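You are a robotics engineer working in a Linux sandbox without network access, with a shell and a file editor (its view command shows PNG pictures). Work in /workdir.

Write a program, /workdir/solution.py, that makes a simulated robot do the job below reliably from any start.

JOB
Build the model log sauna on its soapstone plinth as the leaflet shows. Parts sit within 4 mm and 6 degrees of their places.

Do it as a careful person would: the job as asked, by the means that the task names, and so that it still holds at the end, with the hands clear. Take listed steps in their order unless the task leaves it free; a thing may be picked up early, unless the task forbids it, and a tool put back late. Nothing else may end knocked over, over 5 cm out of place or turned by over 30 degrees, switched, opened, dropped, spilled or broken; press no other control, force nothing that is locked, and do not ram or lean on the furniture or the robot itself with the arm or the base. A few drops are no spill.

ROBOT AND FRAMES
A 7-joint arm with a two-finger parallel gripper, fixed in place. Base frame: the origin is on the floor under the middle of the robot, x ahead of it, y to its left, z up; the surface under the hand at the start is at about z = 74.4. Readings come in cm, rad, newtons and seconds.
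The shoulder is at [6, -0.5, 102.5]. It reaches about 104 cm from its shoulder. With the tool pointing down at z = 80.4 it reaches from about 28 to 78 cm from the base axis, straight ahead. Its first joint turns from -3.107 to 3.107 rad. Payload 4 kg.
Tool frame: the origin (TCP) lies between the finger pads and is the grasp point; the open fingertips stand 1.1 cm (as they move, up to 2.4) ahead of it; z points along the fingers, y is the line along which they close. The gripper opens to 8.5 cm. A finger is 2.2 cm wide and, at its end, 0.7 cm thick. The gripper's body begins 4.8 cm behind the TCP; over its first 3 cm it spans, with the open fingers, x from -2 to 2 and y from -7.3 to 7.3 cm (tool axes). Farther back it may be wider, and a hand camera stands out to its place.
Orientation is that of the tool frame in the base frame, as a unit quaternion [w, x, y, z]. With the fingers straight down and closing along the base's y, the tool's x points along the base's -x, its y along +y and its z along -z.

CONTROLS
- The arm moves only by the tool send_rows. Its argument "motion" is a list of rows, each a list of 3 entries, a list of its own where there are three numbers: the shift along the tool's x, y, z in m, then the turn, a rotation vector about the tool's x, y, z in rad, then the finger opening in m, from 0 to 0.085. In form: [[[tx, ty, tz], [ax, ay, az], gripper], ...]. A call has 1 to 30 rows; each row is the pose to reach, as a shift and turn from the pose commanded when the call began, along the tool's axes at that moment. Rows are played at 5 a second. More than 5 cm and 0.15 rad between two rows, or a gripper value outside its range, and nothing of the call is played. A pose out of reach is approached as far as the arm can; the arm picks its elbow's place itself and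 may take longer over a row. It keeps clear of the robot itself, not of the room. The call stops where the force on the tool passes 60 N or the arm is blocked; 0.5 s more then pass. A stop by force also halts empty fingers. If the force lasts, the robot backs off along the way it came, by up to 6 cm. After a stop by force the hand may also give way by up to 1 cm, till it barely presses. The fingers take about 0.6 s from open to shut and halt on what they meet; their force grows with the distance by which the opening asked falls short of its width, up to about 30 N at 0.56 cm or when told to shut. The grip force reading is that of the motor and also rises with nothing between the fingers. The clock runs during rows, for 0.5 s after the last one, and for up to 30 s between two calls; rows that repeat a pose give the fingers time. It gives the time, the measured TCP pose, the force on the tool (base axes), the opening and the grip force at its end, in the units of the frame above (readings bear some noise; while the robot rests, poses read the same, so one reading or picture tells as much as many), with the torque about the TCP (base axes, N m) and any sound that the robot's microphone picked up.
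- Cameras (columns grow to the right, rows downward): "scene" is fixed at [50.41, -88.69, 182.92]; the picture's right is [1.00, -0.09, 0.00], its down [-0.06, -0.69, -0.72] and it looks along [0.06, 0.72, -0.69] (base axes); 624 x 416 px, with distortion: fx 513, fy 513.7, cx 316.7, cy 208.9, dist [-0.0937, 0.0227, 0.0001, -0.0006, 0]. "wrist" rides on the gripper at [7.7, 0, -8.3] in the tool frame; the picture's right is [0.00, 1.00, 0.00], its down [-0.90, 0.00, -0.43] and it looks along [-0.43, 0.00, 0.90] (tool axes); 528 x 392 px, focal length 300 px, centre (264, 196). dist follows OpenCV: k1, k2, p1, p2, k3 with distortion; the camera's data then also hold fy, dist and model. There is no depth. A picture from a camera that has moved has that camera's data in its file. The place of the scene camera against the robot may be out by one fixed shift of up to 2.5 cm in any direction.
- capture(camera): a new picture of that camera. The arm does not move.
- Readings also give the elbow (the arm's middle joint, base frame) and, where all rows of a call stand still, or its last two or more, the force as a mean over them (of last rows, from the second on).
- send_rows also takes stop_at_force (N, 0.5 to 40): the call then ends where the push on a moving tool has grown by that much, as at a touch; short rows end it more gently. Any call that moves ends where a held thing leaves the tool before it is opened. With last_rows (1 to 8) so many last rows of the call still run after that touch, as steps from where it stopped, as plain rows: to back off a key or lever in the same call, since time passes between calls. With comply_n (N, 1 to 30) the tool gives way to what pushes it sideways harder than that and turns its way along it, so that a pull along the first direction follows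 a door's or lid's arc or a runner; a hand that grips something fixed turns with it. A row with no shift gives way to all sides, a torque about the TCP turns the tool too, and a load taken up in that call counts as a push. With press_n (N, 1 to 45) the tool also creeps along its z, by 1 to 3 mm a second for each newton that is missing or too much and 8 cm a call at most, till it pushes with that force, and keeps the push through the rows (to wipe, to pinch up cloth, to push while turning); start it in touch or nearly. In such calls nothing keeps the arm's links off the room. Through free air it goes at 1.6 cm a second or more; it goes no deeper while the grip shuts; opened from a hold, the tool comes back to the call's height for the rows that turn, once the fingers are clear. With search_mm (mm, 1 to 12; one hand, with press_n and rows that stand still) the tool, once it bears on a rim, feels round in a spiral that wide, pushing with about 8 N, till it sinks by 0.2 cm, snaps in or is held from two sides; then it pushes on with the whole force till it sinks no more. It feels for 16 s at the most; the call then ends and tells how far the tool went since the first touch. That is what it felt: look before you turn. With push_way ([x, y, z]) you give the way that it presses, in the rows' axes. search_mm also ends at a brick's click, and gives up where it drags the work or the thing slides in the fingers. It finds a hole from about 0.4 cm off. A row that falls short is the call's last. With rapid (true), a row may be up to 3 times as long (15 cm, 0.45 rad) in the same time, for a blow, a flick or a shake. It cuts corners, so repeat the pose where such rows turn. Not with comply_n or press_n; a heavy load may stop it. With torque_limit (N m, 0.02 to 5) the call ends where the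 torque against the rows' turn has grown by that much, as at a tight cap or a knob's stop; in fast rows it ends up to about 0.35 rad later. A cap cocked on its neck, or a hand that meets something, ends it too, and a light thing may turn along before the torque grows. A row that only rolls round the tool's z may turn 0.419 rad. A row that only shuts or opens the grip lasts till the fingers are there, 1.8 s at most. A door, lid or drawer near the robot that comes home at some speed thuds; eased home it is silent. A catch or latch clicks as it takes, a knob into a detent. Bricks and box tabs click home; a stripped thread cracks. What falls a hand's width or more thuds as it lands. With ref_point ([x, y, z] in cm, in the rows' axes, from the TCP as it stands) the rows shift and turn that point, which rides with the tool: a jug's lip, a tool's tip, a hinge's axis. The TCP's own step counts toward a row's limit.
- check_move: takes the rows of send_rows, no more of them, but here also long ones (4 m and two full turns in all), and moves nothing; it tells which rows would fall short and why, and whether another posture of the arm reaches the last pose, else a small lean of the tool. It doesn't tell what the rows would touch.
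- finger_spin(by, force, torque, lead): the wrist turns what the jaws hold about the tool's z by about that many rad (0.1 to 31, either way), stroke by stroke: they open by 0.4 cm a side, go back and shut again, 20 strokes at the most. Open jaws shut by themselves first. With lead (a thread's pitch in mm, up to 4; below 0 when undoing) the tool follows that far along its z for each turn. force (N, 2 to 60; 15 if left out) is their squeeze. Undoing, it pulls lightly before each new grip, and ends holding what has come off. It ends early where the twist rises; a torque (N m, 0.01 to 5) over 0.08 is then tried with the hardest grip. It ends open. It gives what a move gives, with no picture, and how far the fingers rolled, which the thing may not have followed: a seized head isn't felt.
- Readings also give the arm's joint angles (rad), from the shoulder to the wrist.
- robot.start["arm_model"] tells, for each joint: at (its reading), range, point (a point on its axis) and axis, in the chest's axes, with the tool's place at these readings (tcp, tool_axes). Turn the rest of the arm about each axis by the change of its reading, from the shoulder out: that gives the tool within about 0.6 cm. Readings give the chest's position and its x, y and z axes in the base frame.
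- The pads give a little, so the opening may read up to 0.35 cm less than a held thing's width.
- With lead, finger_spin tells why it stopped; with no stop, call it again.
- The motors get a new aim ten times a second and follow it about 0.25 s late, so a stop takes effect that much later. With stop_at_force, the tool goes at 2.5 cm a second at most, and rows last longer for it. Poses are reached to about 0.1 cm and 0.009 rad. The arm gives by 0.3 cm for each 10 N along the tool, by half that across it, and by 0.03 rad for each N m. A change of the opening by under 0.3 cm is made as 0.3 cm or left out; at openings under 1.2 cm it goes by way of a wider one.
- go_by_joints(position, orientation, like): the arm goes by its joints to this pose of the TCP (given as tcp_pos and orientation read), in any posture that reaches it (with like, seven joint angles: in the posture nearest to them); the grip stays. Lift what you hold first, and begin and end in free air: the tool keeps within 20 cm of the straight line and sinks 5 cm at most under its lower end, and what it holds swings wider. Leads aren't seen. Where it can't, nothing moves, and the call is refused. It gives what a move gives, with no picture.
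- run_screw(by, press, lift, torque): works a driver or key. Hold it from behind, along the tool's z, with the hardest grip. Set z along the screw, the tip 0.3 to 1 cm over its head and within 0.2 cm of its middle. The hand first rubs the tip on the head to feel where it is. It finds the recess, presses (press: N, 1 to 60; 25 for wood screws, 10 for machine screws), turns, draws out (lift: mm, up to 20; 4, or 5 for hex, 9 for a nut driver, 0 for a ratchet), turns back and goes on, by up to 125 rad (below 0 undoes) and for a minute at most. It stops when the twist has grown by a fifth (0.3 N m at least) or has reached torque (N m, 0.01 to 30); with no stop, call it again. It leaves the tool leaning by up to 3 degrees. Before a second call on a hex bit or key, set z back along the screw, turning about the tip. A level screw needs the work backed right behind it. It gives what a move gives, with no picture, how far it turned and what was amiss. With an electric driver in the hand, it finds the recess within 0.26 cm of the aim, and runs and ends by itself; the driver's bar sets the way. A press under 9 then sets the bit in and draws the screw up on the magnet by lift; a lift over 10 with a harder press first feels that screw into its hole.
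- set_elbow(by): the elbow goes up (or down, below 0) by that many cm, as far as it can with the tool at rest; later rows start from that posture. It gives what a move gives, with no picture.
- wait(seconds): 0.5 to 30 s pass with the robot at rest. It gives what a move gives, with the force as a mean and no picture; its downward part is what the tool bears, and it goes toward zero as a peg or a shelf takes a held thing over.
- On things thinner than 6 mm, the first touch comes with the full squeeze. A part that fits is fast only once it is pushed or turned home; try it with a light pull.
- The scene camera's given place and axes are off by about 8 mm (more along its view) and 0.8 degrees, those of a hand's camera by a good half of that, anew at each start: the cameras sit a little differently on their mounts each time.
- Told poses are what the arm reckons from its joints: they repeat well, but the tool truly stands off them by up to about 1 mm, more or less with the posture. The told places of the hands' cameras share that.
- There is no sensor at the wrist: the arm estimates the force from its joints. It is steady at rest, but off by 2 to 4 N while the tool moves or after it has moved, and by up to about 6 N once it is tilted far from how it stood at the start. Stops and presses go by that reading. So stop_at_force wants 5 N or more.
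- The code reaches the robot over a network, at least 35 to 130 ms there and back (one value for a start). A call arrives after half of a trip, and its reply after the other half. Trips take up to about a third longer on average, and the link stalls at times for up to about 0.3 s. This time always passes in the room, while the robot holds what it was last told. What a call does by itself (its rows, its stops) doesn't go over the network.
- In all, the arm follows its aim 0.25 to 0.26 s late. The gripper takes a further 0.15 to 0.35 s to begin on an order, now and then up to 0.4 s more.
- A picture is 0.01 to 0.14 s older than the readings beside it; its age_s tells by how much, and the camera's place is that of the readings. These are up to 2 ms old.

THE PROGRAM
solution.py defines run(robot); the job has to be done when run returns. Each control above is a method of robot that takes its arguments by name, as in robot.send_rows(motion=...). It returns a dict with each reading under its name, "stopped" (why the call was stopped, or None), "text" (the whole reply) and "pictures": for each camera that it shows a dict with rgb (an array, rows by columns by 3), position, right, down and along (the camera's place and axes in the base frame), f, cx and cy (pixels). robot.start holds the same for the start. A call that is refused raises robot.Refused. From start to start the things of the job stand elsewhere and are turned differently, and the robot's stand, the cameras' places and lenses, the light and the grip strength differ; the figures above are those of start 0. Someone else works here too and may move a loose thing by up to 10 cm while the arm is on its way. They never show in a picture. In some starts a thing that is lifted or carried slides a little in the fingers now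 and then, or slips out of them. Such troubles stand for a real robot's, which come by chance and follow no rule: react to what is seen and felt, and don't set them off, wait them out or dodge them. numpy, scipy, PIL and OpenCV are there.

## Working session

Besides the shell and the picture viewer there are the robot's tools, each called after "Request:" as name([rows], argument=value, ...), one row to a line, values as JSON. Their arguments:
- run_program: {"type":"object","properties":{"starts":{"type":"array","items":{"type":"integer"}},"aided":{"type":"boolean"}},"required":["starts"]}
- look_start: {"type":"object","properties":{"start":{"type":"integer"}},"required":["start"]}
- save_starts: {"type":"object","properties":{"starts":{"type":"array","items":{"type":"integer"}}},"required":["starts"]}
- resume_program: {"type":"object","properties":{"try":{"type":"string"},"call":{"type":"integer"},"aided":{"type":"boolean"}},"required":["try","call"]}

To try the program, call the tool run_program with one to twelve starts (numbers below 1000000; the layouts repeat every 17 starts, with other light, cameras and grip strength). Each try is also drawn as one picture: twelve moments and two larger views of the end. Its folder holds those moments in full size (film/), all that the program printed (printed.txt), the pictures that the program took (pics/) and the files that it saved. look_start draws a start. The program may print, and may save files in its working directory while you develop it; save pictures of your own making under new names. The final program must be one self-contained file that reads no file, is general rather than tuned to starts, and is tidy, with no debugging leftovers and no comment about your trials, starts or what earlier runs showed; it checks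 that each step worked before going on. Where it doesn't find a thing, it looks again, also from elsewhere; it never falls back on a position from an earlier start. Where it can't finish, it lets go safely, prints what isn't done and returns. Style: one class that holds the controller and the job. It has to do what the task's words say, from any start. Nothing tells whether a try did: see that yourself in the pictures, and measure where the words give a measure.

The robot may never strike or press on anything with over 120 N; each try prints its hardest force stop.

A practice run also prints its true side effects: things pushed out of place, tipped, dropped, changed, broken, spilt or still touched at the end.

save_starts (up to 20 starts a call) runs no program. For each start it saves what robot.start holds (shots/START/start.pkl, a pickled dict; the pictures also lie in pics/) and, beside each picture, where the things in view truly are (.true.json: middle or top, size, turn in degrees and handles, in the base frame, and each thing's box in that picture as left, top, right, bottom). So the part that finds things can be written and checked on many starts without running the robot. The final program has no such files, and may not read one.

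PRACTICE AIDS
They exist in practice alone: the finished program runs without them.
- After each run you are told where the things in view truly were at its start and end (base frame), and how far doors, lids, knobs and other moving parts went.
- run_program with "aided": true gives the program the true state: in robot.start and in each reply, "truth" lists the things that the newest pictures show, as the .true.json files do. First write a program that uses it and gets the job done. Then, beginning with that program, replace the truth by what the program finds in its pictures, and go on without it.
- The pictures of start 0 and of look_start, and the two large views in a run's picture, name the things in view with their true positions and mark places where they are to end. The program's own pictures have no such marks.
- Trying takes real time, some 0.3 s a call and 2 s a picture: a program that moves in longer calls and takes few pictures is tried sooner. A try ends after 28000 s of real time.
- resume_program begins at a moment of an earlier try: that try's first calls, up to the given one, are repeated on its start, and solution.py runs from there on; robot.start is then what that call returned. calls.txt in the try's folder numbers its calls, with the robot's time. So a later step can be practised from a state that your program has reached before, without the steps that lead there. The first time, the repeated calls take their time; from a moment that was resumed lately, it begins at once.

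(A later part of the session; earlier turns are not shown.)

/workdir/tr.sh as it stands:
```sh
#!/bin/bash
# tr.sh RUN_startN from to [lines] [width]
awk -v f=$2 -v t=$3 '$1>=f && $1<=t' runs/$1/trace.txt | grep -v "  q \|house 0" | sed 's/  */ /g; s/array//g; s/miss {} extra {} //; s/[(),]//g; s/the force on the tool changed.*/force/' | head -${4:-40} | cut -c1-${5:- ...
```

```bash
cd /workdir && cat src/d_arm.py src/e_see.py
```

```text
# ---------------------------------------------------------------- controller and job

class SaunaBuilder:
    """Finds the kit with the hand's camera and builds the sauna, part by part."""

    def __init__(self, robot):
        self.robot = robot
        self.note(robot.start)
        self.aim = self.tool                # the pose last commanded
        model = robot.start["arm_model"]
        joints = np.array(model["point"] + [model["tcp"]]) + robot.start["chest position"]
        self.shoulder = np.r_[joints[0, :2], joints[1, 2]]
        self.upper_arm, self.forearm, self.hand_length = np.linalg.norm(np.diff(joints[1::2], axis=0), axis=1)
        self.span = self.upper_arm + self.forearm - 1.1
        self.limits = np.array(model["range"])
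        self.grip = min(self.gap, 8.5)      # the opening last asked for
        self.mount_error = np.eye(4)        # of the hand's camera, found by survey()
        self.table = 74.4                   # nominal until survey() has measured it
        self.palette = None
        self.mat = None                     # outline of the green mat
        self.plinth = None
        self.loose = []                     # what is known to lie on the mat
        self.built = []                     # what sits on the plinth
        self.todo = leaflet_steps()         # what is still to come there
        self.held = None                    # the part in the fingers
        self.grasp = None                   # how it was gripped
        self.hold = None                    # its pose in the tool frame
        self.marks = None                   # its landmarks, as it looked when it was gripped
        self.misses = []                    # tool poses of the goes that came to nothing
        self.house_moved = False
        self.shaken = False                 # whether a part may have fallen on the house

    # ------------------------------------------------------------ arm

    def note(self, reply):
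        w, x, y, z = reply["orientation"]
        self.tool = pose(reply["tcp_pos"], Rotation.from_quat([x, y, z, w]).as_matrix())
        self.gap = reply["finger_gap"]
        self.reply = reply

    def wrist(self, T):
        return T[:3, 3] - T[:3, 2] * self.hand_length - self.shoulder

    def joints_for(self, T, margin=0.2):
        """The elbow-up posture for a tool pose, or None where the arm can't take it with ease."""
        w, a, b = self.wrist(T), self.upper_arm, self.forearm
        d = np.linalg.norm(w)
        by_the_stand = w[2] < 0 and w[0] < 3 and (np.hypot(w[0], w[1]) < 40 or w[0] < -0.5 * abs(w[1]))
        if by_the_stand or not 30 < d <= self.span + 0.3 * (margin < 0.2):
            return None
        base = np.arctan2(w[1], w[0])
        elbow = np.arccos((d * d - a * a - b * b) / (2 * a * b))
        lift = np.arccos(w[2] / d) - np.arctan2(b * np.sin(elbow), a + b * np.cos(elbow))
        R = inv(pose(turn=(0, 0, base)) @ pose(turn=(0, lift + elbow, 0))) @ T
        q = np.array([base, lift, 0, elbow, -np.arctan2(R[1, 2], R[0, 2]), np.arccos(np.clip(R[2, 2], -1, 1)),
                      np.arctan2(R[2, 1], R[2, 0])])
        easy = q[1] > margin - 0.1 and q[5] > margin and abs(q[4]) < 2.2 - margin
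        return q if easy and np.all((q > self.limits[:, 0] + margin) & (q < self.limits[:, 1] - margin)) else None

    def drawn_in(self, T, radius=np.inf):
        """T, shifted level toward the shoulder till the wrist is within reach and within that radius."""
        w = self.wrist(T)
        out = np.hypot(w[0], w[1])
        excess = max(0, out - min(radius, np.sqrt((self.span - 0.05) ** 2 - w[2] ** 2)))
        return pose((*(-w[:2] * excess / out), 0)) @ T

    def bearing(self, point):
        return np.degrees(np.arctan2(*(np.asarray(point)[:2] - self.shoulder[:2])[::-1]))

    @staticmethod
    def line(A, B, step=3.0):
        length, angle = apart(A, B)
        count = int(max(length / step, angle / 8.3)) + 1
        return [between(A, B, (i + 1) / count) for i in range(count)]

    def swing(self, A, B):
        """Poses from A to B round the robot's axis, the hand rolling the way that its last joint allows."""
        def parameters(T):
            w = self.wrist(T)
            base = np.arctan2(w[1], w[0])
            R = pose(turn=(0, 0, -base)) @ T
            tilt = np.cross((0, 0, -1), R[:3, 2])
            tilt *= np.arccos(np.clip(-R[2, 2], -1, 1)) / max(np.linalg.norm(tilt), 1e-9)
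            return np.array([base, np.hypot(w[0], w[1]), T[2, 3], *tilt[:2], heading(pose(turn=-tilt) @ R)])

        def tool(base, out, z, tilt_x, tilt_y, roll):
            T = pose(turn=(0, 0, base)) @ pose((out, 0, 0), (tilt_x, tilt_y, 0)) @ spin("z", roll) @ spin("x", 180)
            T[:3, 3] = *(self.shoulder + T[:3, 3] + T[:3, 2] * self.hand_length)[:2], z
            return self.drawn_in(T)

        a, b = parameters(A), parameters(B)
        rough = [tool(*v) for v in np.linspace(a, b, 9)]
        length, angle = 8 * np.max([apart(p, q) for p, q in zip(rough, rough[1:])], axis=0)
        time = np.linspace(0, 1, int(max(length / 3.2, angle / 5.8)) + 3)[1:-1]
        return [tool(*(a + (b - a) * s)) for s in time - 0.06 * np.sin(2 * np.pi * time)] + [B]

    def play(self, path, **options):
        """Sends the tool through these poses. False where it is stopped on the way or falls short."""
        while path:
            path = self.line(self.aim, path[0], 4.8) + path[1:]
            back, poses, path = inv(self.aim), path[:30], path[30:]
            rows = [[(T[:3, 3] / 100).tolist(), rotvec(T).tolist(), self.grip / 100] for T in (back @ T for T in poses)]
            self.note(self.robot.send_rows(motion=rows, **options))
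            short, askew = apart(self.tool, poses[-1])
            if self.reply["stopped"] or short > 0.5 or askew > 2 or "ound" in self.reply["text"]: self.trace("  play", "%.2f %.1f" % (short, askew), self.reply["stopped"], [l for l in self.reply["text"].split("\n") if "ound" in l or "reach" in l])  #D
            self.aim = self.tool if self.reply["stopped"] or short > 0.6 or askew > 2.5 else poses[-1]
            if self.reply["stopped"] or short > 1.5 or askew > 5:
                return False
        return True

    def move(self, T, step=3.0, **options):
        return self.play(self.line(self.aim, T, step), **options)

    def settle(self, T):
        """Goes gently to T and rests there; a miss that stays is taken out of the commanded pose."""
        for more in (True, True, False):
            if not self.play(self.line(self.aim, T, 0.5) + [T] * 3, stop_at_force=TOUCH):
                return False
            short, askew = apart(self.tool, T)
            if not more or short < 0.065 and askew < 0.4:
                return True
            self.aim = between(self.aim, self.tool, 0.7)

    def rise(self, by):
        T = self.drawn_in(raised(self.aim, by))
        self.play(self.line(self.aim, T, 1.5) + [T])

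        self.grip = float(np.clip(opening, 0, 8.5))
        self.play([self.aim] * 2)

    def things(self):
        return self.loose + self.built + ([self.plinth] if self.plinth else [])

    def known(self, without=None):
        return [t for t in self.things() if t.kind != "lump" and t is not without]

    def room(self, shape, T, cap, without=None):
        """Free room between a solid at T and the things on the table, told up to cap."""
        corners = apply(T, shape.corners)
        room = cap
        for thing in self.things():
            other = apply(thing.pose, thing.shape.corners)
            if thing is not without and (other.min(0) - cap < corners.max(0)).all() \
                    and (other.max(0) + cap > corners.min(0)).all():
                room = min(room, room_between(shape, T, thing.shape, thing.pose, cap))
        return room

    def headroom(self, shape, T):
        return apply(T, shape.corners)[:, 2].min() - self.table

    def is_clear(self, T, margin):
        """Whether the forearm, the hand and what it holds keep that margin from everything."""
        wrist = self.wrist(T)
        forearm = pose(self.shoulder + wrist, Rotation.align_vectors([-wrist], [[1, 0, 0]])[0].as_matrix())
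        solids = [(hand_shape(round(max(self.gap, self.grip), 1)), T, margin), (FOREARM, forearm, margin)]
        solids += [(self.held.shape, T @ self.hold, margin + 0.7)] if self.held else []
        return all(min(self.headroom(shape, at), self.room(shape, at, least)) >= least for shape, at, least in solids)

    def travel(self, T):
        """Takes the hand to T, over whatever stands on the way."""
        path = [self.aim] + self.swing(self.aim, T)
        needed = [P[2, 3] + next((up for up in range(36) if self.is_clear(self.drawn_in(raised(P, up)), 1.8)), 36)
                  for P in path]
        index = np.arange(len(path))
        heights = (needed - 2.5 * (np.abs(index[:, None] - index) - 1).clip(0)).max(1)
        stops = [self.drawn_in(raised(P, z - P[2, 3])) for P, z in zip(path, heights)]
        stops = [self.aim, stops[0], *stops, stops[-1], T, T, T]
        return self.play([P for A, B in zip(stops, stops[1:]) for P in self.line(A, B, 4.8)])

    def stand_by(self):
        """Takes the hand high over the table and, going by the joints, puts the elbow on top."""
        self.rise(max(0, self.table + 36 - self.aim[2, 3]))
        T = pose((*self.shoulder[:2], self.table + 36)) @ spin("z", self.bearing(self.aim[:3, 3])) @ pose((45, 0, 0)) @ spin("x", 180)
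        x, y, z, w = Rotation.from_matrix(T[:3, :3]).as_quat().tolist()
        try:
            self.note(self.robot.go_by_joints(position=T[:3, 3].tolist(), orientation=[w, x, y, z],
                                              like=self.joints_for(T, 0.05).tolist()))
            self.aim = self.tool
        except self.robot.Refused:
            self.travel(T)

    @staticmethod
    def aimed(target, side, lean, way):
        """Tool pose whose camera, on that side (degrees) of the hand, faces the target from so far."""
        T = spin("z", side) @ spin("x", 180) @ spin("y", lean)
        T[:3, 3] = np.asarray(target) - apply(T @ MOUNT, (0, 0, way))
        return T

    # ------------------------------------------------------------ seeing

    def prepare(self, views):
        for view in views:
            view.camera = view.told @ self.mount_error
            classify(view, self.palette)
        return views

    def look(self):
        view = read_picture(self.robot.capture(camera="wrist")["pictures"]["wrist"], self.gap)
        self.snapshot(view)  #D
        return self.prepare([view])[0]

    def look_at(self, point, side=0, lean=25, way=45):
        """A view of a point; side turns the camera from the outer side of the hand. None if there is no room."""
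        for more in (0, 6, -6, 12, -12, 20, -20, 30, -30):
            T = self.aimed(point, self.bearing(point) + side, lean + more, way)
            if self.joints_for(T) is not None and self.is_clear(T, 2) and self.travel(T):
                return self.look()
        return None

    def outline_mat(self, views):
        corner, size = self.shoulder[:2] - 120, (int(240 / CELL),) * 2
        votes = table_votes(views, corner, size, self.table)
        patches, count = ndimage.label(grown(grown(votes[MAT] > 0.5 * votes.sum(0), -3), 3))
        if not count:
            return None
        sizes = np.bincount(patches.ravel())[1:]
        cells = np.argwhere(np.isin(patches, 1 + np.flatnonzero(sizes > 0.05 * sizes.max())))
        return cv2.convexHull(np.float32(corner + CELL * cells[:, ::-1]))[:, 0]

    def on_mat(self, point):
        """How far a point is inside the mat's outline."""
        return cv2.pointPolygonTest(self.mat, (float(point[0]), float(point[1])), True)

    def detect(self, views, kinds, known=(), rough=False):
        """What lies on the mat besides the known things. What is none of these kinds comes back as a lump."""
        corner = self.mat.min(0)
        size = tuple(int(n) for n in (self.mat.max(0) - corner) / CELL)
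        open_cells = grown(filled(size, [(self.mat - corner) / CELL]), -3)
        found, fresh, votes = [], list(known), None
        while True:
            if votes is None or any(t.shape.high[2] > 4 for t in fresh):
                votes = table_votes(views, corner, size, self.table + 0.9, [*known, *found])
            open_cells &= ~grown(filled(size, [(footprint(t.shape, t.pose) - corner) / CELL for t in fresh]), 2)
            taken = open_cells & (votes[MAT] < 0.2 * votes.sum(0))
            patches, count = ndimage.label(grown(grown(taken, -2), 2))
            sizes = np.bincount(patches.ravel())[1:] * CELL ** 2
            if not count or sizes.max() < 2.5:
                return found
            window = ndimage.find_objects(patches)[sizes.argmax()]
            blob = patches[window] == sizes.argmax() + 1
            origin = corner + CELL * np.array([window[1].start, window[0].start])
            colours = votes[:, window[0], window[1]][:, blob].sum(1)
            thing = self.explain(blob, origin, colours / colours.sum(), views, kinds, [*known, *found], rough)
            fresh = [thing] if thing else []
            if not thing:
                open_cells[window] &= ~blob
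                thing = self.lump(origin + CELL * np.argwhere(blob)[:, ::-1])
            found.append(thing)

    def lump(self, cells):
        centre, sides, angle = cv2.minAreaRect(np.float32(cells))
        height = np.clip(1.3 * min(sides), 2.5, 29 if max(sides) > 30 else 8)
        shape = solid([box(sides[0] / 2 + 0.1, sides[1] / 2 + 0.1, (0, height))])
        return thing_of("lump", pose((*centre, self.table)) @ spin("z", angle), shape)

    def explain(self, blob, origin, colours, views, kinds, others, rough):
        """The part that accounts best for a patch of the map, or None."""
        others = [t for t in others if t.kind != "lump"]
        guesses = []
        for kind in kinds:
            shape = SHAPES[kind]
            for rest in shape.rests[:1 if shape.colour == "stone" else None]:
                area = cv2.contourArea(footprint(shape, rest))
                if blob.sum() * CELL ** 2 * colours[TINTS[shape.colour]].sum() > 0.35 * area:
                    score, T = placement(blob, origin, shape, rest)
                    if score > 0.3:
                        guesses.append((score * area, kind, raised(T, self.table)))
        best, most, largest = None, 0, 0
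        for area, kind, T in sorted(guesses, key=lambda guess: -guess[0]):
            if area < 0.5 * largest:
                break
            shape = SHAPES[kind]
            near = best_views(views, apply(T, shape.middle), 3)
            sides = cv2.minAreaRect(footprint(shape, T))[1]
            for thing in headings(thing_of(kind, T), 90 if min(sides) > 0.7 * max(sides) else 180) if near else []:
                guess = thing.pose
                if rough:
                    support = fit(thing, near[:1], (), (0, 1, 2, 5), (12, 8, 4), (4, 3, 2))
                else:
                    support = fit(thing, near, others, FLAT, (10, 6, 3), (2, 2))
                areas = coverage(thing, near[:1] if rough else near)
                merit = (areas[TINTS[shape.colour]].sum() - 4 * areas[MAT]) / len(near) * support ** 2
                merit *= 1.15 if T[2, 2] > 0.99 else 1
                thing.support, thing.wrong = support, areas[MAT] / areas.sum()  #D
                if getattr(self, "verbose", 0): self.trace("guess", kind, T[:2, 3].round(), np.round(T[2, :3]), round(heading(thing.pose)), "%.2f %.3f %.1f" % (support, thing.wrong, merit), areas.round())  #D
                if support > 0.4 and colours_match(thing, areas) and merit > most and apart(thing.pose, guess)[0] < 4 \
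                        and all(room_between(shape, thing.pose, t.shape, t.pose, 0) > -0.4 for t in others):
                    best, most, largest = thing, merit, max(largest, area)
        return best

    def sweep(self):
        """Views from above of as much of the mat as the hand can get over."""
        spots = [(*(self.shoulder + apply(spin("z", angle), (radius, 0, 0)))[:2], self.table)
                 for radius, step in ((36, 34), (58, 22), (80, 17)) for angle in np.arange(-7, 8) * step if abs(angle) < 125]
        self.grip = 8.5
        views = [self.look()]
        while True:
            if not self.plinth:
                self.mat = self.outline_mat(views)
            if self.mat is None:
                wanted = [spot for spot in spots if abs(self.bearing(spot)) < 70]
            else:
                beyond = 3 if len(views) > 3 else 20
                wanted = [spot for spot in spots if self.on_mat(spot) > -beyond]
            if not wanted:
                return views
            spot = min(wanted, key=lambda at: np.linalg.norm(at[:2] - views[-1].camera[:2, 3]))
            spots.remove(spot)
            views += filter(None, [self.look_at(spot)])

    def solve_mount(self, plinth, views):
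        """Fits the plinth and the camera's seat on the hand together. Whether the pictures bear both out."""
        if fit(plinth, self.prepare(views), (), (0, 1, 2, 5), (20, 14, 10, 6, 4), (4, 3, 3, 2, 2, 2), mount=True) < 0.5:
            return False
        self.plinth, self.table = plinth, plinth.pose[2, 3]
        self.mount_error = inv(views[0].told) @ views[0].camera
        return True

    def look_round(self, point, ways=THREE_SIDES):
        return list(filter(None, [self.look_at(point, *way) for way in ways]))

    def survey(self):
        """Finds the plinth, calibrates the camera on it and lists the loose things. False without a plinth."""
        views = self.sweep()
        self.palette = palette_of(views)
        found = self.detect(self.prepare(views), ["plinth"], rough=True) if self.mat is not None else []
        for plinth in [t for t in found if t.kind == "plinth"]:
            far = best_views(views, plinth.pose[:3, 3], 8)
            if self.solve_mount(plinth, far):
                self.loose = self.detect(self.prepare(views), ["leaflet", "roof"], [plinth], rough=True)
                close = self.look_round(apply(plinth.pose, (0, 0, FLOOR)), ALL_SIDES)
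                if self.solve_mount(plinth, close + far):
                    self.trace("survey", len(views), len(close), self.plinth.pose[:3, 3])  #D
                    self.mat = self.outline_mat(self.prepare(views))
                    self.take_stock(self.prepare(views + close))
                    return True
        self.trace("NOTE no plinth")  #D
        return False

    def confirm(self, thing, views):
        """Whether a loose thing is about where it was thought to be (a stub either way round); updates its pose."""
        others = self.known(thing)
        trial, support = None, -1
        for start, outline in itertools.product(headings(thing, 180) if thing.kind == "stub log" else [thing], ((8, 4), ())):
            guess = thing_of(thing.kind, start.pose)
            found = fit(guess, views, others, FLAT, outline, (3, 2, 2))
            if found > support + 0.03:
                trial, support = guess, found
        off = misfit(thing.shape, trial.pose, thing.pose)[0]
        self.trace("  confirm", thing.kind, "%.2f" % support, "%.2f %.1f" % misfit(thing.shape, trial.pose, thing.pose), coverage(trial, views).round())  #D
        if support < 0.42 or not colours_match(trial, coverage(trial, views), 0.25) or off > 0.6:
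            return False
        thing.pose = trial.pose
        return True

    def take_stock(self, views=None, suspect=None):
        """Lists the loose things, with closer looks at whatever has changed or doesn't agree with the kit."""
        def changed(thing):
            return not any(t.kind == thing.kind and misfit(t.shape, t.pose, thing.pose)[0] < 0.5 for t in before)

        views, before = views or self.sweep(), [t for t in self.loose if t is not suspect]
        due = Counter(kind for _, kind, _ in self.todo)
        for sides in ((-50, 50), (0, 140), ()):
            self.loose = self.detect(views, [*due, "leaflet"], [self.plinth, *self.built])
            seen = Counter(t.kind for t in self.loose if t.kind != "leaflet")
            self.trace("stock", len(views), "miss", dict(due - seen), "extra", dict(seen - due), [(t.kind, t.pose[:3, 3], t.pose[2, :3]) for t in self.loose if t.kind == "lump" or not upright(t)])  #D
            doubtful = [t for t in self.loose if t.kind in seen - due and due - seen
                        or t.kind in due and (not upright(t) or suspect and changed(t))]
            if not doubtful:
                break
            for thing, side in itertools.product(doubtful[:7], sides):
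                views += filter(None, [self.look_at(middle_of(thing), side, 5, 27)])
        self.hunt(due - seen, suspect or self.plinth)
        for thing in self.loose:
            if thing.kind in ("stove", "door") and not upright(thing):
                self.find_top(thing)

    def can_lie(self, part):
        """Whether a part is over the mat and touches it or a known thing, without sinking into either."""
        rooms = [room_between(part.shape, part.pose, t.shape, t.pose, 0.3) for t in self.known()]
        return abs(min(self.headroom(part.shape, part.pose), *rooms)) < 0.3 and self.on_mat(middle_of(part)) > 0

    def hunt(self, missing, near):
        """Looks for missing parts in unexplained heaps, on the house and near a thing."""
        lumps = sorted((t for t in self.loose if t.kind == "lump"), key=lambda t: apart(t.pose, near.pose)[0])
        for place in lumps[:3] + [self.plinth] + [near] * (near is not self.plinth):
            if not missing:
                return
            top = max(apply(t.pose, t.shape.corners)[:, 2].max() for t in (self.plinth, *self.built))
            point = np.r_[place.pose[:2, 3], top - 1 if place is self.plinth else self.table + 2]
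            views = self.look_round(point, ALL_SIDES)
            for kind in list(missing.elements()) if len(views) > 1 else []:
                guesses = find_stray(kind, np.r_[point[:2] - 13, self.table + 0.8], point + (13, 13, 4), views, self.known())
                part = next(filter(self.can_lie, guesses), None)
                self.trace("NOTE hunt", kind, place.kind, len(views), part and (middle_of(part), part.pose[2, :3], np.array(part.merit)))  #D
                if part:
                    missing -= Counter([kind])
                    self.loose = [part] + [t for t in self.loose if t.kind != "lump"
                                           or room_between(t.shape, t.pose, part.shape, part.pose, 1) >= 1]

    def find_top(self, thing):
        """Tells which end of a toppled stove or door is its top."""
        side = np.degrees(np.arctan2(thing.pose[1, 2], thing.pose[0, 2])) - self.bearing(middle_of(thing))
        side += 90 * (thing.kind == "door")
        views = self.look_round(middle_of(thing), [(side + turn, -15, 23) for turn in (-20, 20, 160, 200)])
        ways = [thing.pose, thing.pose @ pose((0, 0, thing.shape.high[2])) @ spin("x", 180)]
        self.trace("NOTE top", np.array([top_sign(thing.kind, T, views, self.known()) for T in ways]))  #D
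        thing.pose = max(ways, key=lambda T: top_sign(thing.kind, T, views, self.known()))

    def house_stands(self, view):
        """False where a view shows that the plinth, with what is built on it, is no longer where it was."""
        house, others = joined([self.plinth, *self.built]), self.things() + [self.held]
        if len(visible_edges(house, view, others)) < 150:
            return True
        in_place = colours_match(house, coverage(house, [view]), 0)
        support = fit(house, [view], others, FLAT, edges=(6, 3, 2))
        self.trace("  house %.2f %.2f" % (support, apart(house.pose, self.plinth.pose)[0]), in_place)  #D
        return in_place and support > 0.18 and (support < 0.4 or apart(house.pose, self.plinth.pose)[0] < 0.3)

    def find_house(self):
        """Brings the place of the plinth, with what is built on it, up to date."""
        if not self.built:
            self.survey()
            return
        views = self.sweep()
        self.loose = self.detect(views, ["plinth", "leaflet", "roof"], rough=True)
        for T in [self.plinth.pose] + [t.pose for t in self.loose if t.kind == "plinth"]:
            members = [thing_of(t.kind, T @ inv(self.plinth.pose) @ t.pose) for t in (self.plinth, *self.built)]
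            house = joined(members)
            if fit(house, self.look_round(apply(T, (0, 0, 4))), members, (0, 1, 2, 5), (10, 5), (4, 3, 2)) > 0.45:
                for thing, member in zip((self.plinth, *self.built), members):
                    thing.pose = house.pose @ inv(T) @ member.pose
                break
        self.take_stock(views)

    def match_hold(self, view, marks, shifts, drops, swings):
        """Moves the hold by the slide that best explains a view; small slides are preferred. Tells the likeness."""
        part, y = view.tool @ self.hold, view.tool[:3, 1]
        down = way_in(y, part)
        pivot = pose(apply(view.tool @ self.grasp.hold, self.grasp.point), np.c_[np.cross(y, down), y, down])
        amounts, changes = slides(shifts, drops, swings)
        poses = pivot @ changes @ inv(pivot) @ part
        scores = likeness(*marks, view, edge_field(view), poses)
        best = np.argmax(scores - np.abs(amounts) @ (0.25, 0.05, 0.008) - 0.025 * amounts.any(1))
        self.hold = inv(view.tool) @ poses[best]
        return scores[best]

    def check_grip(self, view):
        """Finds where the part lies between the pads that have just closed. False if it isn't there."""
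        part = thing_of(self.grasp.part.kind, view.tool @ self.hold)
        others = self.known(self.grasp.part)
        score = self.match_hold(view, model_marks(part, view, others), np.arange(-35, 36) / 50, [0], [0])
        part.pose = view.tool @ self.hold
        self.marks = landmarks(part, view, others)
        areas = coverage(part, [view])
        support = fit(part, [view], others, FLAT)
        self.trace("  gripped %.2f %.2f %.2f" % (score, support, areas[MAT] / areas.sum()), apply(self.hold @ inv(self.grasp.hold), (0, 0, 1.4)) - (0, 0, 1.4))  #D
        return score > 0.2 and support > 0.3 and colours_match(part, areas, 0)

    def check_hold(self, view):
        """Follows the held part where it has slid or swung in the fingers. False if it can't be made out."""
        before = self.hold  #D
        shows = in_sight(view, apply(view.tool @ self.hold, self.marks[0]), self.things())
        marks = [column[shows] for column in self.marks]
        self.match_hold(view, marks, [0], np.arange(-10, 37) * 0.06, np.arange(-60, 61) / 2)
        score = self.match_hold(view, marks, np.arange(-3, 4) * 0.03, np.arange(-4, 5) / 50, np.arange(-4, 5) / 5)
        self.held.pose = view.tool @ self.hold
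        self.trace("  hold %.2f" % score, (apply(self.hold @ inv(before), (0, 0, 1.4)) - (0, 0, 1.4))[[0, 2]], "%.1f" % np.degrees(rotvec(self.hold @ inv(before)))[1])  #D
        if apart(self.hold, before)[0] > 0.08 or apart(self.hold, before)[1] > 0.9: self.trace("SLID")  #D
        return score > 0.22
```

```bash
cd /workdir && cat src/f_plan.py src/g_job.py src/z_run.py
```

```text
    # ------------------------------------------------------------ planning

    def grasps(self, part):
        """Ways of gripping a part that the arm can reach, the plainest first.

        The hand leans about its closing axis. For a far part it may also come askew or tilted,
        so that the closing pads turn the part to themselves.
        """
        tilts = (0, -12, 12, -24, 24, -36, 36) if part.kind == "gable" else (0, -12, 12)
        lengthy = part.shape.colour == "wood" and abs(part.pose[2, 0]) < 0.5
        skews = (0, -15, 15, -30, 30, -45, 45) if lengthy else (0, -12, 12)
        ways = itertools.product(pinches(part.kind), (1, -1), range(-55, 56, 5), skews, tilts if upright(part) else [0])
        ways = [(way[0][0] + abs(way[2]) / 20 + abs(way[3]) / 10 + abs(way[4]) / 6 + 2 * any(way[3:]), way) for way in ways]
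        for cost, ((_, point, axis, width, bite), side, lean, skew, tilt) in sorted(ways, key=lambda way: way[0]):
            y = side * part.pose[:3, :3] @ axis
            if abs(y[2]) > 0.75 and (part.kind, axis[1]) != ("gable", 1):
                continue
            z = way_in(y, part.pose)
            square = pose(apply(part.pose, point), np.c_[np.cross(y, z), y, z])
            pads = square @ spin("z", skew) @ spin("x", tilt)
            T = pads @ spin("y", lean) @ pose((0, 0, bite - fingertip(width)))
            slant = np.radians(max(abs(skew), abs(tilt)))
            least = (width + 3.6 * np.sin(slant)) / np.cos(slant)
            if least > 7.5 or self.joints_for(T) is None:
                continue
            low = min(self.headroom(hand_shape(round(gap, 1)), T) for gap in (width, least + 1))
            T = pose(pads[:3, 2] * max(0, 0.3 - low) / min(pads[2, 2], -0.5)) @ T
            turned = pads @ inv(square) @ part.pose
            if low > 0.1 - bite and room_between(hand_shape(round(width + 0.2, 1)), T, part.shape, turned, 0.1) > 0.03:
                yield SimpleNamespace(part=part, point=point, cost=cost, tool=T, way_in=pads[:3, 2], width=width,
                                      least=least, hold=inv(T) @ turned, turned=turned)

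    def tightness(self, grasp):
        """Chooses the opening for a grasp and tells what its lack of room costs."""
        options = []
        for spare, cost in ((1.6, 0), (0.9, 0.3)):
            gap = round(min(grasp.least + spare, 8.5), 1)
            room = min(self.room(hand_shape(gap), pose(-back * grasp.way_in) @ grasp.tool, 0.6, grasp.part)
                       for back in (0, 2.5))
            options.append((cost + 3 * (0.6 - room) + 20 * max(0, 0.1 - room) + 10 * (room < -0.05), gap, room))
        cost, grasp.opening, grasp.room = min(options)
        cost += 3 * sum(np.less(apart(grasp.tool, T), (1, 18)).all() for T in self.misses)
        if apart(grasp.turned, grasp.part.pose)[1] > 1:
            swept = [between(grasp.part.pose, grasp.turned, share) for share in (0.3, 0.65, 1)]
            cost += 10 * (0.5 - min(self.room(grasp.part.shape, T, 0.5, grasp.part) for T in swept))
        return cost

    def hand_room(self, grasp, T):
        """The room that the hand has at T, shut and opened to let go; below 0 it has none or can't get there."""
        if self.joints_for(T, 0.05) is None:
            return -1
        hands = [hand_shape(round(grasp.width + spare, 1)) for spare in (0, RELEASE)]
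        return min(min(self.room(hand, T, 0.5, grasp.part), self.headroom(hand, T) + 0.2) for hand in hands)

    def seating(self, grasp, hold, goal):
        """The cost and the part's pose for the best way to set it, held so, on goal."""
        best = np.inf, None
        for same in grasp.part.shape.same:
            T = goal @ same @ inv(hold)
            joints = self.joints_for(T) if T[2, 2] < -0.5 else None
            if joints is not None and self.joints_for(raised(T, 7)) is not None:
                room = self.hand_room(grasp, T)
                cost = 6 * (0.5 - room) + 0.1 * abs(joints[6])
                if room > 0.05 and cost < best[0]:
                    best = cost, goal @ same
        return best

    def landings(self, grasp, hold):
        """The resting poses in which a part, held so, can be set on the mat, with their costs; best first."""
        kind, shape, found = grasp.part.kind, grasp.part.shape, []
        hand = hand_shape(round(grasp.width + RELEASE, 1))
        for rest, same in itertools.product(shape.rests, shape.same):
            T = rest @ same @ inv(hold)
            if T[2, 2] < -0.5 and apply(T, hand.corners)[:, 2].min() > -0.1:
                found.append((8 * turns_to_go(kind, rest) + 5 * (1 + T[2, 2]) ** 2, rest @ same))
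        return sorted(found, key=lambda landing: landing[0])

    def choose(self, parts, goal=None):
        """The best grasp on any of these parts for getting it to goal, or just elsewhere. None if there is none."""
        best, least = None, 50
        for part in parts:
            floor = 0 if upright(part) else 5 + 8 * max(0, turns_to_go(part.kind, part.pose) - 1)
            for grasp in self.grasps(part):
                if grasp.cost + floor >= least:
                    break
                cost = grasp.cost
                if not upright(part):
                    cost += 5 + min([20] + [cost for cost, _ in self.landings(grasp, grasp.hold)])
                if cost < least:
                    cost += self.tightness(grasp)
                if cost < least and held_flat(grasp):
                    cost += 4 * (not self.perches(grasp, grasp.hold))
                if cost < least and upright(part) and goal is not None:
                    cost += min(self.seating(grasp, grasp.hold, goal)[0], 5)
                if cost < least:
                    best, least = grasp, cost
        if best: self.trace("choose", best.part.kind, best.part.pose[:3, 3], "cost %.2f %.2f" % (best.cost, least), best.opening, best.hold[:3, 3], best.tool[:3, 2])  #D
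        return best

    def astray(self, part):
        """Whether a part lies on or against something and not just on the mat."""
        return not any((np.abs(part.pose @ same - raised(rest, self.table))[2] < (0.06, 0.06, 0.06, 0.3)).all()
                       for rest, same in itertools.product(part.shape.rests, part.shape.same))

    def neighbours(self, parts):
        return [t for t in self.loose if t.kind not in ("lump", "leaflet") and t not in parts
                and any(room_between(t.shape, t.pose, p.shape, p.pose, 2.5) < 2.5 for p in parts)]

    def push_path(self, parts):
        """Tool poses along which the shut fingers push one of these parts toward more room. None if there is no way."""
        best, most, hand = None, -np.inf, hand_shape(FIST)
        fixed = [self.plinth, *self.built] + [t for t in self.loose if t.kind == "leaflet"]
        for part, angle in itertools.product(parts, range(0, 360, 10)):
            middle, about = middle_of(part), spin("z", heading(part.pose) + angle)
            way = about[:3, 0]
            swept = [raised(pose(far * way) @ part.pose, 0.15) for far in range(1, 9)]
            gain = self.room(part.shape, swept[-1], 4, part) + way @ unit(middle - self.plinth.pose[:3, 3])
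            if gain <= most or self.on_mat(middle + 8 * way) < 8 \
                    or any(room_between(part.shape, T, t.shape, t.pose, 0) < -0.15 for T in swept for t in fixed):
                continue
            for aside, roll in itertools.product((0, -0.7, 0.7, -1.4, 1.4), range(0, 360, 90)):
                T = pose(middle) @ about @ pose((0, aside, fingertip(FIST) - 0.3)) @ spin("z", roll) @ spin("x", 180)
                back = next((far for far in np.arange(20, 0, -0.25)
                             if room_between(hand, pose(-far * way) @ T, part.shape, part.pose, 0.7) < 0.7), 0)
                path = [pose((far - back) * way) @ T for far in range(9)]
                if all(self.joints_for(P) is not None and self.room(hand, P, 0.2, part) >= 0.2 for P in path):
                    best, most = path, gain
                    break
        return best

    def perches(self, grasp, hold):
        """Poses, with their costs, in which a gable that is held flat can lie on the finished walls, its peak jutting out."""
        found = []
        for end, shift in itertools.product((0, 180), (0, -1, 1)) if sum(t.kind == "long log" for t in self.built) == 4 else []:
            T = self.plinth.pose @ spin("z", end) @ pose((6.5, shift, FLOOR + 6 * COURSE + 2.16)) @ spin("z", 90) @ spin("x", 90)
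            cost, spot = self.seating(grasp, hold, T)
            if spot is not None and self.room(grasp.part.shape, raised(spot, 1), 0.5, grasp.part) >= 0.5:
                found.append((cost + abs(shift), spot))
        return found

    def perch(self):
        """The perch from which a level hand can best take the held gable by its faces; failing that, a spot on the mat."""
        best, least = None, np.inf
        for cost, spot in self.perches(self.grasp, self.hold):
            grasp = self.choose([thing_of("gable", spot)])
            if grasp and not held_flat(grasp) and cost + grasp.cost < least:
                best, least = spot, cost + grasp.cost
        return self.free_spot() if best is None else best

    def free_spot(self):
        """A pose on a clear, near part of the mat in which the held part can be set, as upright as may be.

        A part that has to be turned over again is laid so that the hand can lean to it from the side.
        """
        kind, shape, now = self.held.kind, self.held.shape, self.aim @ self.hold
        for _, rest in self.landings(self.grasp, self.hold):
            spots, turns, axes = [], turns_to_go(kind, rest), level_axes(kind, rest)[:1]
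            for radius, angle, turn in itertools.product(range(38, 72, 4), range(-72, 73, 4), range(0, 360, 30)):
                about = spin("z", self.bearing(now[:3, 3]) + angle)
                at = (self.shoulder + apply(about, (radius, 0, 0)))[:2]
                inside = self.on_mat(at)
                if inside > 2:
                    T = pose((*at, self.table)) @ about @ spin("z", turn) @ rest
                    cost = np.linalg.norm(at - now[:2, 3]) + apart(T, now)[1] / 8 + abs(radius - 54) / 2
                    cost += 40 * turns * sum((about[:3, 1] @ T[:3, :3] @ axis) ** 2 for axis in axes)
                    spots.append((cost + 2 * max(0, 14 - inside), T))
            spots.sort(key=lambda spot: spot[0])
            for margin, (_, T) in itertools.product((7, 4, 2, 1)[not turns:], spots):
                if min(map(self.on_mat, footprint(shape, T))) > margin and self.room(shape, T, margin) >= margin:
                    cost, spot = self.seating(self.grasp, self.hold, T)
                    if cost < 2.9:
                        return spot
        return self.grasp.turned

    # ------------------------------------------------------------ handling

    def holding(self):
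        if self.held and self.gap < max(self.grasp.width - 0.75, self.grasp.width / 2):
            self.trace("LOST", self.held.kind, self.tool[:3, 3], self.gap)  #D
            self.held.pose = self.tool @ self.hold
            self.held = None
        return self.held is not None

    def take(self, grasp):
        """Looks at a part from close by, grips it and lifts it. False where it isn't found at its place."""
        part, before = grasp.part, grasp.part.pose
        self.grasp, self.grip = grasp, grasp.opening
        top = apply(part.pose, part.shape.corners)[:, 2].max() - grasp.tool[2, 3]
        over = self.drawn_in(raised(pose(-4 * grasp.tool[:3, 2]) @ grasp.tool, 9 if part.kind == "roof" else max(5, top + 2)))
        if not self.travel(over) or not self.confirm(part, [self.look()]):
            return self.missed(grasp)
        if apart(part.pose, before)[1] > 90:
            self.trace("NOTE other way round")  #D
            return False
        T = part.pose @ inv(before) @ grasp.tool
        above = self.drawn_in(pose(-3.7 * grasp.way_in) @ T)
        if self.move(above, 2.0) and self.play(self.line(above, T, 1.0) + [T], stop_at_force=TOUCH):
            self.set_grip(grasp.width - 1.2)
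            self.trace("  gap", self.gap, self.reply["grip_force"], (inv(T) @ self.tool)[:3, 3], np.array(self.reply["joint angles"]))  #D
            view = self.look()
            lag = inv(view.tool) @ T        # the pads have centred the part and squared it to themselves
            self.hold = pose(lag[:3, 3] * (1, 0, 1), rotvec(lag) * (0, 1, 0)) @ grasp.hold
            if abs(self.gap - grasp.width) < 0.45 and self.check_grip(view):
                self.loose.remove(part)
                self.held = part
                self.rise(4.5)
                return True
            self.trace("MOVED")  #D
            self.set_grip(grasp.opening)
        self.move(above, 1.5)
        self.move(over)
        return self.missed(grasp)

    def missed(self, grasp):
        self.trace("NOTE missed")  #D
        self.misses.append(grasp.tool)
        self.take_stock(suspect=grasp.part)
        return False

    def hover(self, target):
        """Brings the held part over target; tells the height at which it is just clear of what is there."""
        shape = self.held.shape
        entry = next(up for up in np.arange(0.6, 99, 0.15) if self.room(shape, raised(target, up), 0.3) >= 0.3)
        self.travel(self.drawn_in(raised(target @ inv(self.hold), entry + 2.4)))
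        return entry

    def lower(self, goal, height):
        """Brings the held part to that height over goal and lowers it till it is there or touches."""
        T = raised(goal, -0.03) @ inv(self.hold)
        free = self.settle(raised(T, height)) and self.play(self.line(self.aim, T, 0.4) + [T], stop_at_force=TOUCH)
        self.trace("  down", free, self.tool[:3, 3] - T[:3, 3], "%.2f" % apart(T, self.tool)[1], self.reply["wrist_force"])  #D

    def insert(self, target):
        """Sets the held part on the house. Where it catches, it is lifted a little and tried just beside."""
        part, caught = self.held, []
        entry = height = self.hover(target)
        nudge = np.zeros(3)
        for attempt in range(15):
            view = self.look() if self.holding() else None
            if not view or not self.check_hold(view):
                return False
            if not self.house_stands(view):
                self.house_moved = True
                return False
            if attempt:
                off = apply(part.pose, part.shape.corners) - apply(target, part.shape.corners)
                high = np.abs(off[:, 2]).max()
                self.trace("  seat %.2f" % high, off.mean(0) @ target[:3, :3], nudge)  #D
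                if high < 0.36:
                    return True
                if high > entry + 1 and height > entry + 1:
                    return False
                caught.append(off.mean(0) @ target[:3, :3] * (1, 1, 0))
                height = high + 0.3
                nudge = next((n for n in nudges(caught) if self.room(part.shape, raised(target @ pose(n), height), 0.1) > 0), nudge)
            if self.hand_room(self.grasp, target @ inv(self.hold)) < -0.1:
                self.trace("NOTE no room")  #D
                return False
            self.lower(target @ pose(nudge), height)
        return False

    def let_go(self, spare):
        """Opens the fingers by that much and draws them off the part along their pads."""
        self.set_grip(self.grasp.width + spare)
        self.held.pose = self.tool @ self.hold
        top = apply(self.held.pose, self.held.shape.corners)[:, 2].max() - self.aim[2, 3]
        self.held = None
        self.move(raised(self.aim, top + 3), 1.0)
        self.rise(6)

    def is_there(self, part):
        """Whether a part is seen where it is thought to be; its pose is brought up to date."""
        middle, views = middle_of(part), [self.look()]
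        if part.shape.colour != "wood":
            side = (heading(self.aim) - self.bearing(middle)) % 180 - 90
            views += filter(None, [self.look_at(middle, side, 0, 25)])
        for free, least, reach in ((FLAT, 0.48, 0.2), (FREE, 0.42, 0.3)):
            if free is FREE:
                self.trace("NOTE second look")  #D
                views += self.look_round(middle)
            trial = thing_of(part.kind, part.pose)
            support = fit(trial, views, self.known(part), free, edges=(5, 3, 2, 2))
            off, askew = misfit(part.shape, trial.pose, part.pose)
            self.trace("  placed", part.kind, "%.2f %.2f %.1f" % (support, off, askew))  #D
            if support > least and off < reach and askew < 4:
                part.pose = trial.pose
                return True
        return False

    def sits(self, part, target):
        """Whether the part just let go of is seen at target; if so, it is listed among the loose things again."""
        part.pose = target
        self.loose.append(part)
        if not self.is_there(part):
            self.loose.remove(part)
        return part in self.loose

    def park(self):
        """Sets the held part on the mat. Whether it is then seen to lie there."""
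        part = self.held
        self.rise(next(up for up in range(1, 99) if self.room(part.shape, raised(self.aim @ self.hold, up), 1) >= 1))
        if not self.holding():
            return False
        spot = self.perch() if held_flat(self.grasp) else self.free_spot()
        self.trace("  park", spot[:3, 3], spot[2, :3])  #D
        height = self.hover(spot)
        for _ in range(3):
            if not self.holding():
                return False
            self.check_hold(self.look())
            if np.abs(apply(part.pose, part.shape.corners) - apply(spot, part.shape.corners))[:, 2].max() < 0.25:
                break
            self.lower(spot, height)
        if not self.holding():
            return False
        wide = hand_shape(round(min(self.grasp.width + 2, 8.5), 1))
        self.let_go(2 if self.room(wide, self.aim, 0.3) >= 0.3 else RELEASE)
        return self.sits(part, spot)

    def push(self, path):
        self.trace("NOTE push", path[0][:3, 3], path[-1][:3, 3])  #D
        self.grip = FIST
        self.misses.append(path[0])
        if self.travel(self.drawn_in(raised(path[0], 4))) and self.settle(path[0]):
            self.play(path, stop_at_force=TOUCH)
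            self.move(between(self.aim, path[0], 0.15))
        self.rise(8)
        self.shaken = True
        self.take_stock()

    # ------------------------------------------------------------ the job

    def count_in(self, part, target):
        """Books a part as built if it lies at its place."""
        if not np.less(misfit(part.shape, part.pose, target), (0.3, 4)).all():
            return False
        part.pose = part.pose if part.kind == "roof" else target
        part.step = self.todo.pop(0)
        self.loose.remove(part)
        self.built.append(part)
        self.misses = []
        return True

    def check_house(self):
        """Looks whether the topmost parts are still at their places; those that aren't are due again."""
        topmost = [t for t in self.built[:-4:-1] if self.room(t.shape, raised(t.pose, 0.6), 0, t) > -0.2]
        strays = [t for t in topmost if not self.is_there(t)]
        self.trace("NOTE audit", len(topmost), [t.kind for t in strays])  #D
        self.shaken = False
        for part in strays:
            self.built.remove(part)
            self.todo.insert(0, part.step)
        if strays:
            self.take_stock()

    def put(self, kind, target):
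        """Sets the part just taken on target or, where it isn't held right for that, on the mat."""
        grasp, part, self.house_moved = self.grasp, self.grasp.part, False
        square = part.kind == kind and grasp.cost < 2 and upright(part) and not self.shaken
        goal = self.seating(grasp, self.hold, target)[1] if square else None
        if goal is not None and self.holding() and self.insert(goal):
            self.let_go(RELEASE)
            if self.sits(part, goal) and self.count_in(part, goal):
                return
        parked = self.holding() and self.park()
        if self.house_moved:
            self.trace("NOTE house moved")  #D
            self.find_house()
        if not parked:
            self.shaken |= np.linalg.norm((middle_of(part) - middle_of(self.plinth))[:2]) < 28
            self.take_stock(suspect=part)

    def advance(self):
        """One go at the part that is due: builds it in or, failing that, does what makes it easier to get."""
        self.trace("  q", np.array(self.reply["joint angles"]))  #D
        if abs(self.reply["joint angles"][2]) > 1.1:
            self.trace("NOTE posture")  #D
            self.stand_by()
        strays = [t for t in self.loose if t.kind not in ("lump", "leaflet") and self.astray(t)]
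        if self.shaken and not strays:
            return self.check_house()
        _, kind, seat = self.todo[0]
        target = self.built[-1].pose @ pose((0, 0, SOCKET_FLOOR)) if kind == "chimney" else self.plinth.pose @ seat
        parts = strays or [t for t in self.loose if t.kind == kind]
        if any(t.kind == kind and self.count_in(t, target) for t in parts):
            self.trace("NOTE found at its place")  #D
            return None
        grasp = self.choose(parts, target)
        if not (grasp and grasp.room > -0.05 and len(self.misses) % 3 < 2):
            clearing, path = self.choose(self.neighbours(parts)), self.push_path(parts)
            if clearing and clearing.room > -0.05:
                grasp = clearing
            elif path:
                return self.push(path)
        if not grasp:
            self.misses += [self.aim] * 3
            return self.take_stock()
        return self.take(grasp) and self.put(kind, target)

    def build(self):
        self.palette = palette_of([read_picture(self.robot.start["pictures"]["wrist"], self.gap)])
        self.stand_by()
        if not any(self.survey() for _ in range(3)):
            print("The plinth wasn't found.")
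            return
        # The far gable comes first, which leaves the near end free as a perch.
        outward = self.plinth.pose[:2, 0] @ (self.plinth.pose[:2, 3] - self.shoulder[:2])
        self.todo.sort(key=lambda step: (step[0], step[1] == "gable" and step[2][0, 3] * outward < 0))
        for _ in range(100):
            if self.todo and len(self.misses) < 15:
                self.advance()

    def work(self):
        """Builds as much as can be built, ends with the hand empty and clear, and tells what is left to do."""
        try:
            self.build()
        except self.robot.Refused as refusal:
            print("The robot refused a call:", refusal)
            if self.holding():
                self.park()
        self.rise(10)
        left = [f"{kind} (step {step})" for step, kind, _ in self.todo]
        print("Not done: " + ", ".join(left) if left else "The sauna is built.")


def run(robot):
    SaunaBuilder(robot).work()
```

```bash
cd /workdir && grep -c "" runs/021_start*/trace.txt; grep -h "NOTE push\|NOTE audit" runs/021_start*/trace.txt | sed 's/  */ /g; s/array//g' | cut -c1-120 | head -40; grep -n "choose gable" runs/021_start117/trace.txt | sed 's/  */ /g; s/array//g' | cut -c1-150 | head -30; tail -3 runs/021_start117/printed.txt
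```

```text
runs/021_start105/trace.txt:565
runs/021_start110/trace.txt:408
runs/021_start111/trace.txt:437
runs/021_start113/trace.txt:425
runs/021_start114/trace.txt:350
runs/021_start117/trace.txt:463
runs/021_start118/trace.txt:444
 109 NOTE audit 0 []
 272 NOTE push [59.71 14.89 77.55] [65.15 9.03 77.55]
 323 NOTE audit 0 []
 508 NOTE audit 3 []
 851 NOTE audit 1 []
1000 NOTE audit 2 ['gable']
1112 NOTE audit 1 []
 111 NOTE audit 0 []
 578 NOTE audit 1 []
 708 NOTE audit 2 ['gable']
 130 NOTE audit 0 []
 278 NOTE audit 3 []
 719 NOTE audit 2 []
 793 NOTE audit 1 []
 421 NOTE audit 3 []
 616 NOTE audit 3 []
 743 NOTE audit 2 []
 847 NOTE audit 1 []
 152 NOTE audit 1 []
 340 NOTE audit 3 []
 634 NOTE audit 2 []
 702 NOTE audit 1 []
 131 NOTE audit 0 []
 307 NOTE push [57.07 36.92 78.43] [65.07 36.8 78.43]
 366 NOTE audit 0 []
 633 NOTE audit 3 []
 887 NOTE push [36.73 50.77 78.04] [31.04 45.15 78.04]
 926 NOTE audit 3 []
1104 NOTE audit 3 []
1203 NOTE audit 2 ['gable']
 113 NOTE audit 0 []
 276 NOTE audit 3 []
 455 NOTE audit 3 []
 612 NOTE audit 3 []
 809 NOTE audit 2 []
 878 NOTE audit 1 []
1011 NOTE audit 1 []
361:1015 choose gable [50.04 15.93 74.65] cost 0.00 0.02 3.4 [0. 0. 5.22] [ 0. 0. -1.]
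372:1077 choose gable [48.87 22.56 75.37] cost 0.00 5.00 3.4 [-0.46 -0. 5.19] [-0. -0.01 -1. ]
389:1104 choose gable [52.44 5.3 74.65] cost 0.00 0.02 3.4 [0. 0. 5.22] [ 0. 0. -1.]
401:1121 choose gable [56.89 18.21 74.65] cost 0.00 0.00 3.4 [0. 0. 5.22] [ 0. 0. -1.]
Not done: gable (step 9), roof (step 10), chimney (step 11)
built 17 calls 1522 real 3099 cpu 596 lost 4
```

```bash
cd /workdir && ./tr.sh 021_start117 1121 3000 70 170; ls runs/021_start117; ls runs/021_start117/film | head -20
```

```text
1121 placed gable 0.72 0.13 0.0
1121 choose gable [56.89 18.21 74.65] cost 0.00 0.00 3.4 [0. 0. 5.22] [ 0. 0. -1.]
1123 confirm gable 0.72 0.04 0.1 [ 0. 0. 30. 0. 0. 0.]
1126 gap 1.8 29.0 [ 0.09 -0.09 0. ] [-0.02 0.93 -0.66 1.46 0.63 0.98 2.15]
1127 gripped 0.65 0.76 0.00 [-0.06 0. 0.03]
1130 hold 0.70 [-0.03 0.06] -0.4
1130 SLID
1134 down True [0.03 0.02 0.06] 0.57 [-1.5 1.3 -0.7]
1135 hold 0.73 [ 0. -0.] -0.0
1135 seat 0.08 [ 0.01 -0. 0.03] [0. 0. 0.]
1139 placed gable 0.78 0.12 0.4
1139 choose roof [79.14 25.62 74.65] cost 0.75 0.87 4.6 [ 1.79 -0. 7.72] [ 0.2 0.17 -0.97]
1142 confirm roof 0.75 0.03 0.1 [ 0. 0. 0. 0. 335. 12.]
1145 gap 2.95 28.9 [-0.1 0.06 0.14] [ 0.38 1.19 0.34 0.57 -0.46 1.18 -2.59]
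1146 gripped 0.57 0.56 0.00 [ 0.11 -0. -0.16]
1149 NOTE dropped roof 18 0.81 9 cm to go
1149 LOST roof [43.13 35.76 98.77] 1.73
1178 stock 15 ['roof' [56.05 41.01 81.06] [ 0.  0.74 -0.68]]
1182 stock 17 ['roof' [56.03 40.99 81.06] [ 0.  0.74 -0.68]]
1187 stock 19 ['roof' [56.02 41.  81.06] [ 0.  0.74 -0.68]]
1188 placed gable 0.00 0.00 0.0
1188 NOTE second look
1195 placed gable 0.85 0.30 1.2
1196 placed gable 0.92 0.48 1.7
1196 NOTE second look
1203 placed gable 0.83 0.50 1.7
1203 NOTE audit 2 ['gable']
1211 play 0.53 0.4 None []
1232 stock 15 miss {'gable': 1} extra {} ['roof' [55.99 40.97 81.06] [ 0.  0.74 -0.68]]
1236 stock 17 miss {'gable': 1} extra {} ['roof' [56.02 41.01 81.06] [ 0.  0.74 -0.68]]
1241 stock 19 miss {'gable': 1} extra {} ['roof' [56.02 41.01 81.06] [ 0.  0.74 -0.68]]
1256 NOTE hunt gable plinth 7 None
1268 play 0.55 0.4 None []
1285 stock 15 miss {'gable': 1} extra {} ['roof' [56.04 40.97 81.06] [ 0.  0.74 -0.68]]
1289 stock 17 miss {'gable': 1} extra {} ['roof' [56.04 40.99 81.06] [ 0.  0.74 -0.68]]
1294 stock 19 miss {'gable': 1} extra {} ['roof' [56.03 41.  81.06] [ 0.  0.74 -0.68]]
1309 NOTE hunt gable plinth 7 None
1319 play 0.52 0.5 None []
1321 play 0.62 0.5 None []
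1338 stock 15 miss {'gable': 1} extra {} ['roof' [56.04 40.97 81.06] [ 0.  0.74 -0.68]]
1342 stock 17 miss {'gable': 1} extra {} ['roof' [56.02 41.01 81.06] [ 0.  0.74 -0.68]]
1347 stock 19 miss {'gable': 1} extra {} ['roof' [56.01 41.02 81.06] [ 0.  0.74 -0.68]]
1362 NOTE hunt gable plinth 7 None
1391 stock 15 miss {'gable': 1} extra {} ['roof' [56.04 40.97 81.06] [ 0.  0.74 -0.68]]
1395 stock 17 miss {'gable': 1} extra {} ['roof' [56.03 41.01 81.06] [ 0.  0.74 -0.68]]
1400 stock 19 miss {'gable': 1} extra {} ['roof' [56.02 41.02 81.06] [ 0.  0.74 -0.68]]
1415 NOTE hunt gable plinth 7 None
1444 stock 15 miss {'gable': 1} extra {} ['roof' [56.04 40.96 81.06] [ 0.  0.74 -0.68]]
1448 stock 17 miss {'gable': 1} extra {} ['roof' [56.04 41.  81.06] [ 0.  0.74 -0.68]]
1453 stock 19 miss {'gable': 1} extra {} ['roof' [56.02 41.01 81.06] [ 0.  0.74 -0.68]]
1468 NOTE hunt gable plinth 7 None
1497 stock 15 miss {'gable': 1} extra {} ['roof' [56.03 40.96 81.06] [ 0.  0.74 -0.68]]
1501 stock 17 miss {'gable': 1} extra {} ['roof' [56.04 41.02 81.06] [ 0.  0.74 -0.68]]
1506 stock 19 miss {'gable': 1} extra {} ['roof' [56.03 41.02 81.06] [ 0.  0.74 -0.68]]
1521 NOTE hunt gable plinth 7 None
calls.txt
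film
film.png
pics
printed.txt
snaps.pkl
solution.py
trace.txt
00_0s.png
01_63s.png
02_193s.png
03_322s.png
04_519s.png
05_811s.png
06_1249s.png
07_1546s.png
08_1931s.png
09_2376s.png
10_3247s.png
11_3682s.png
```

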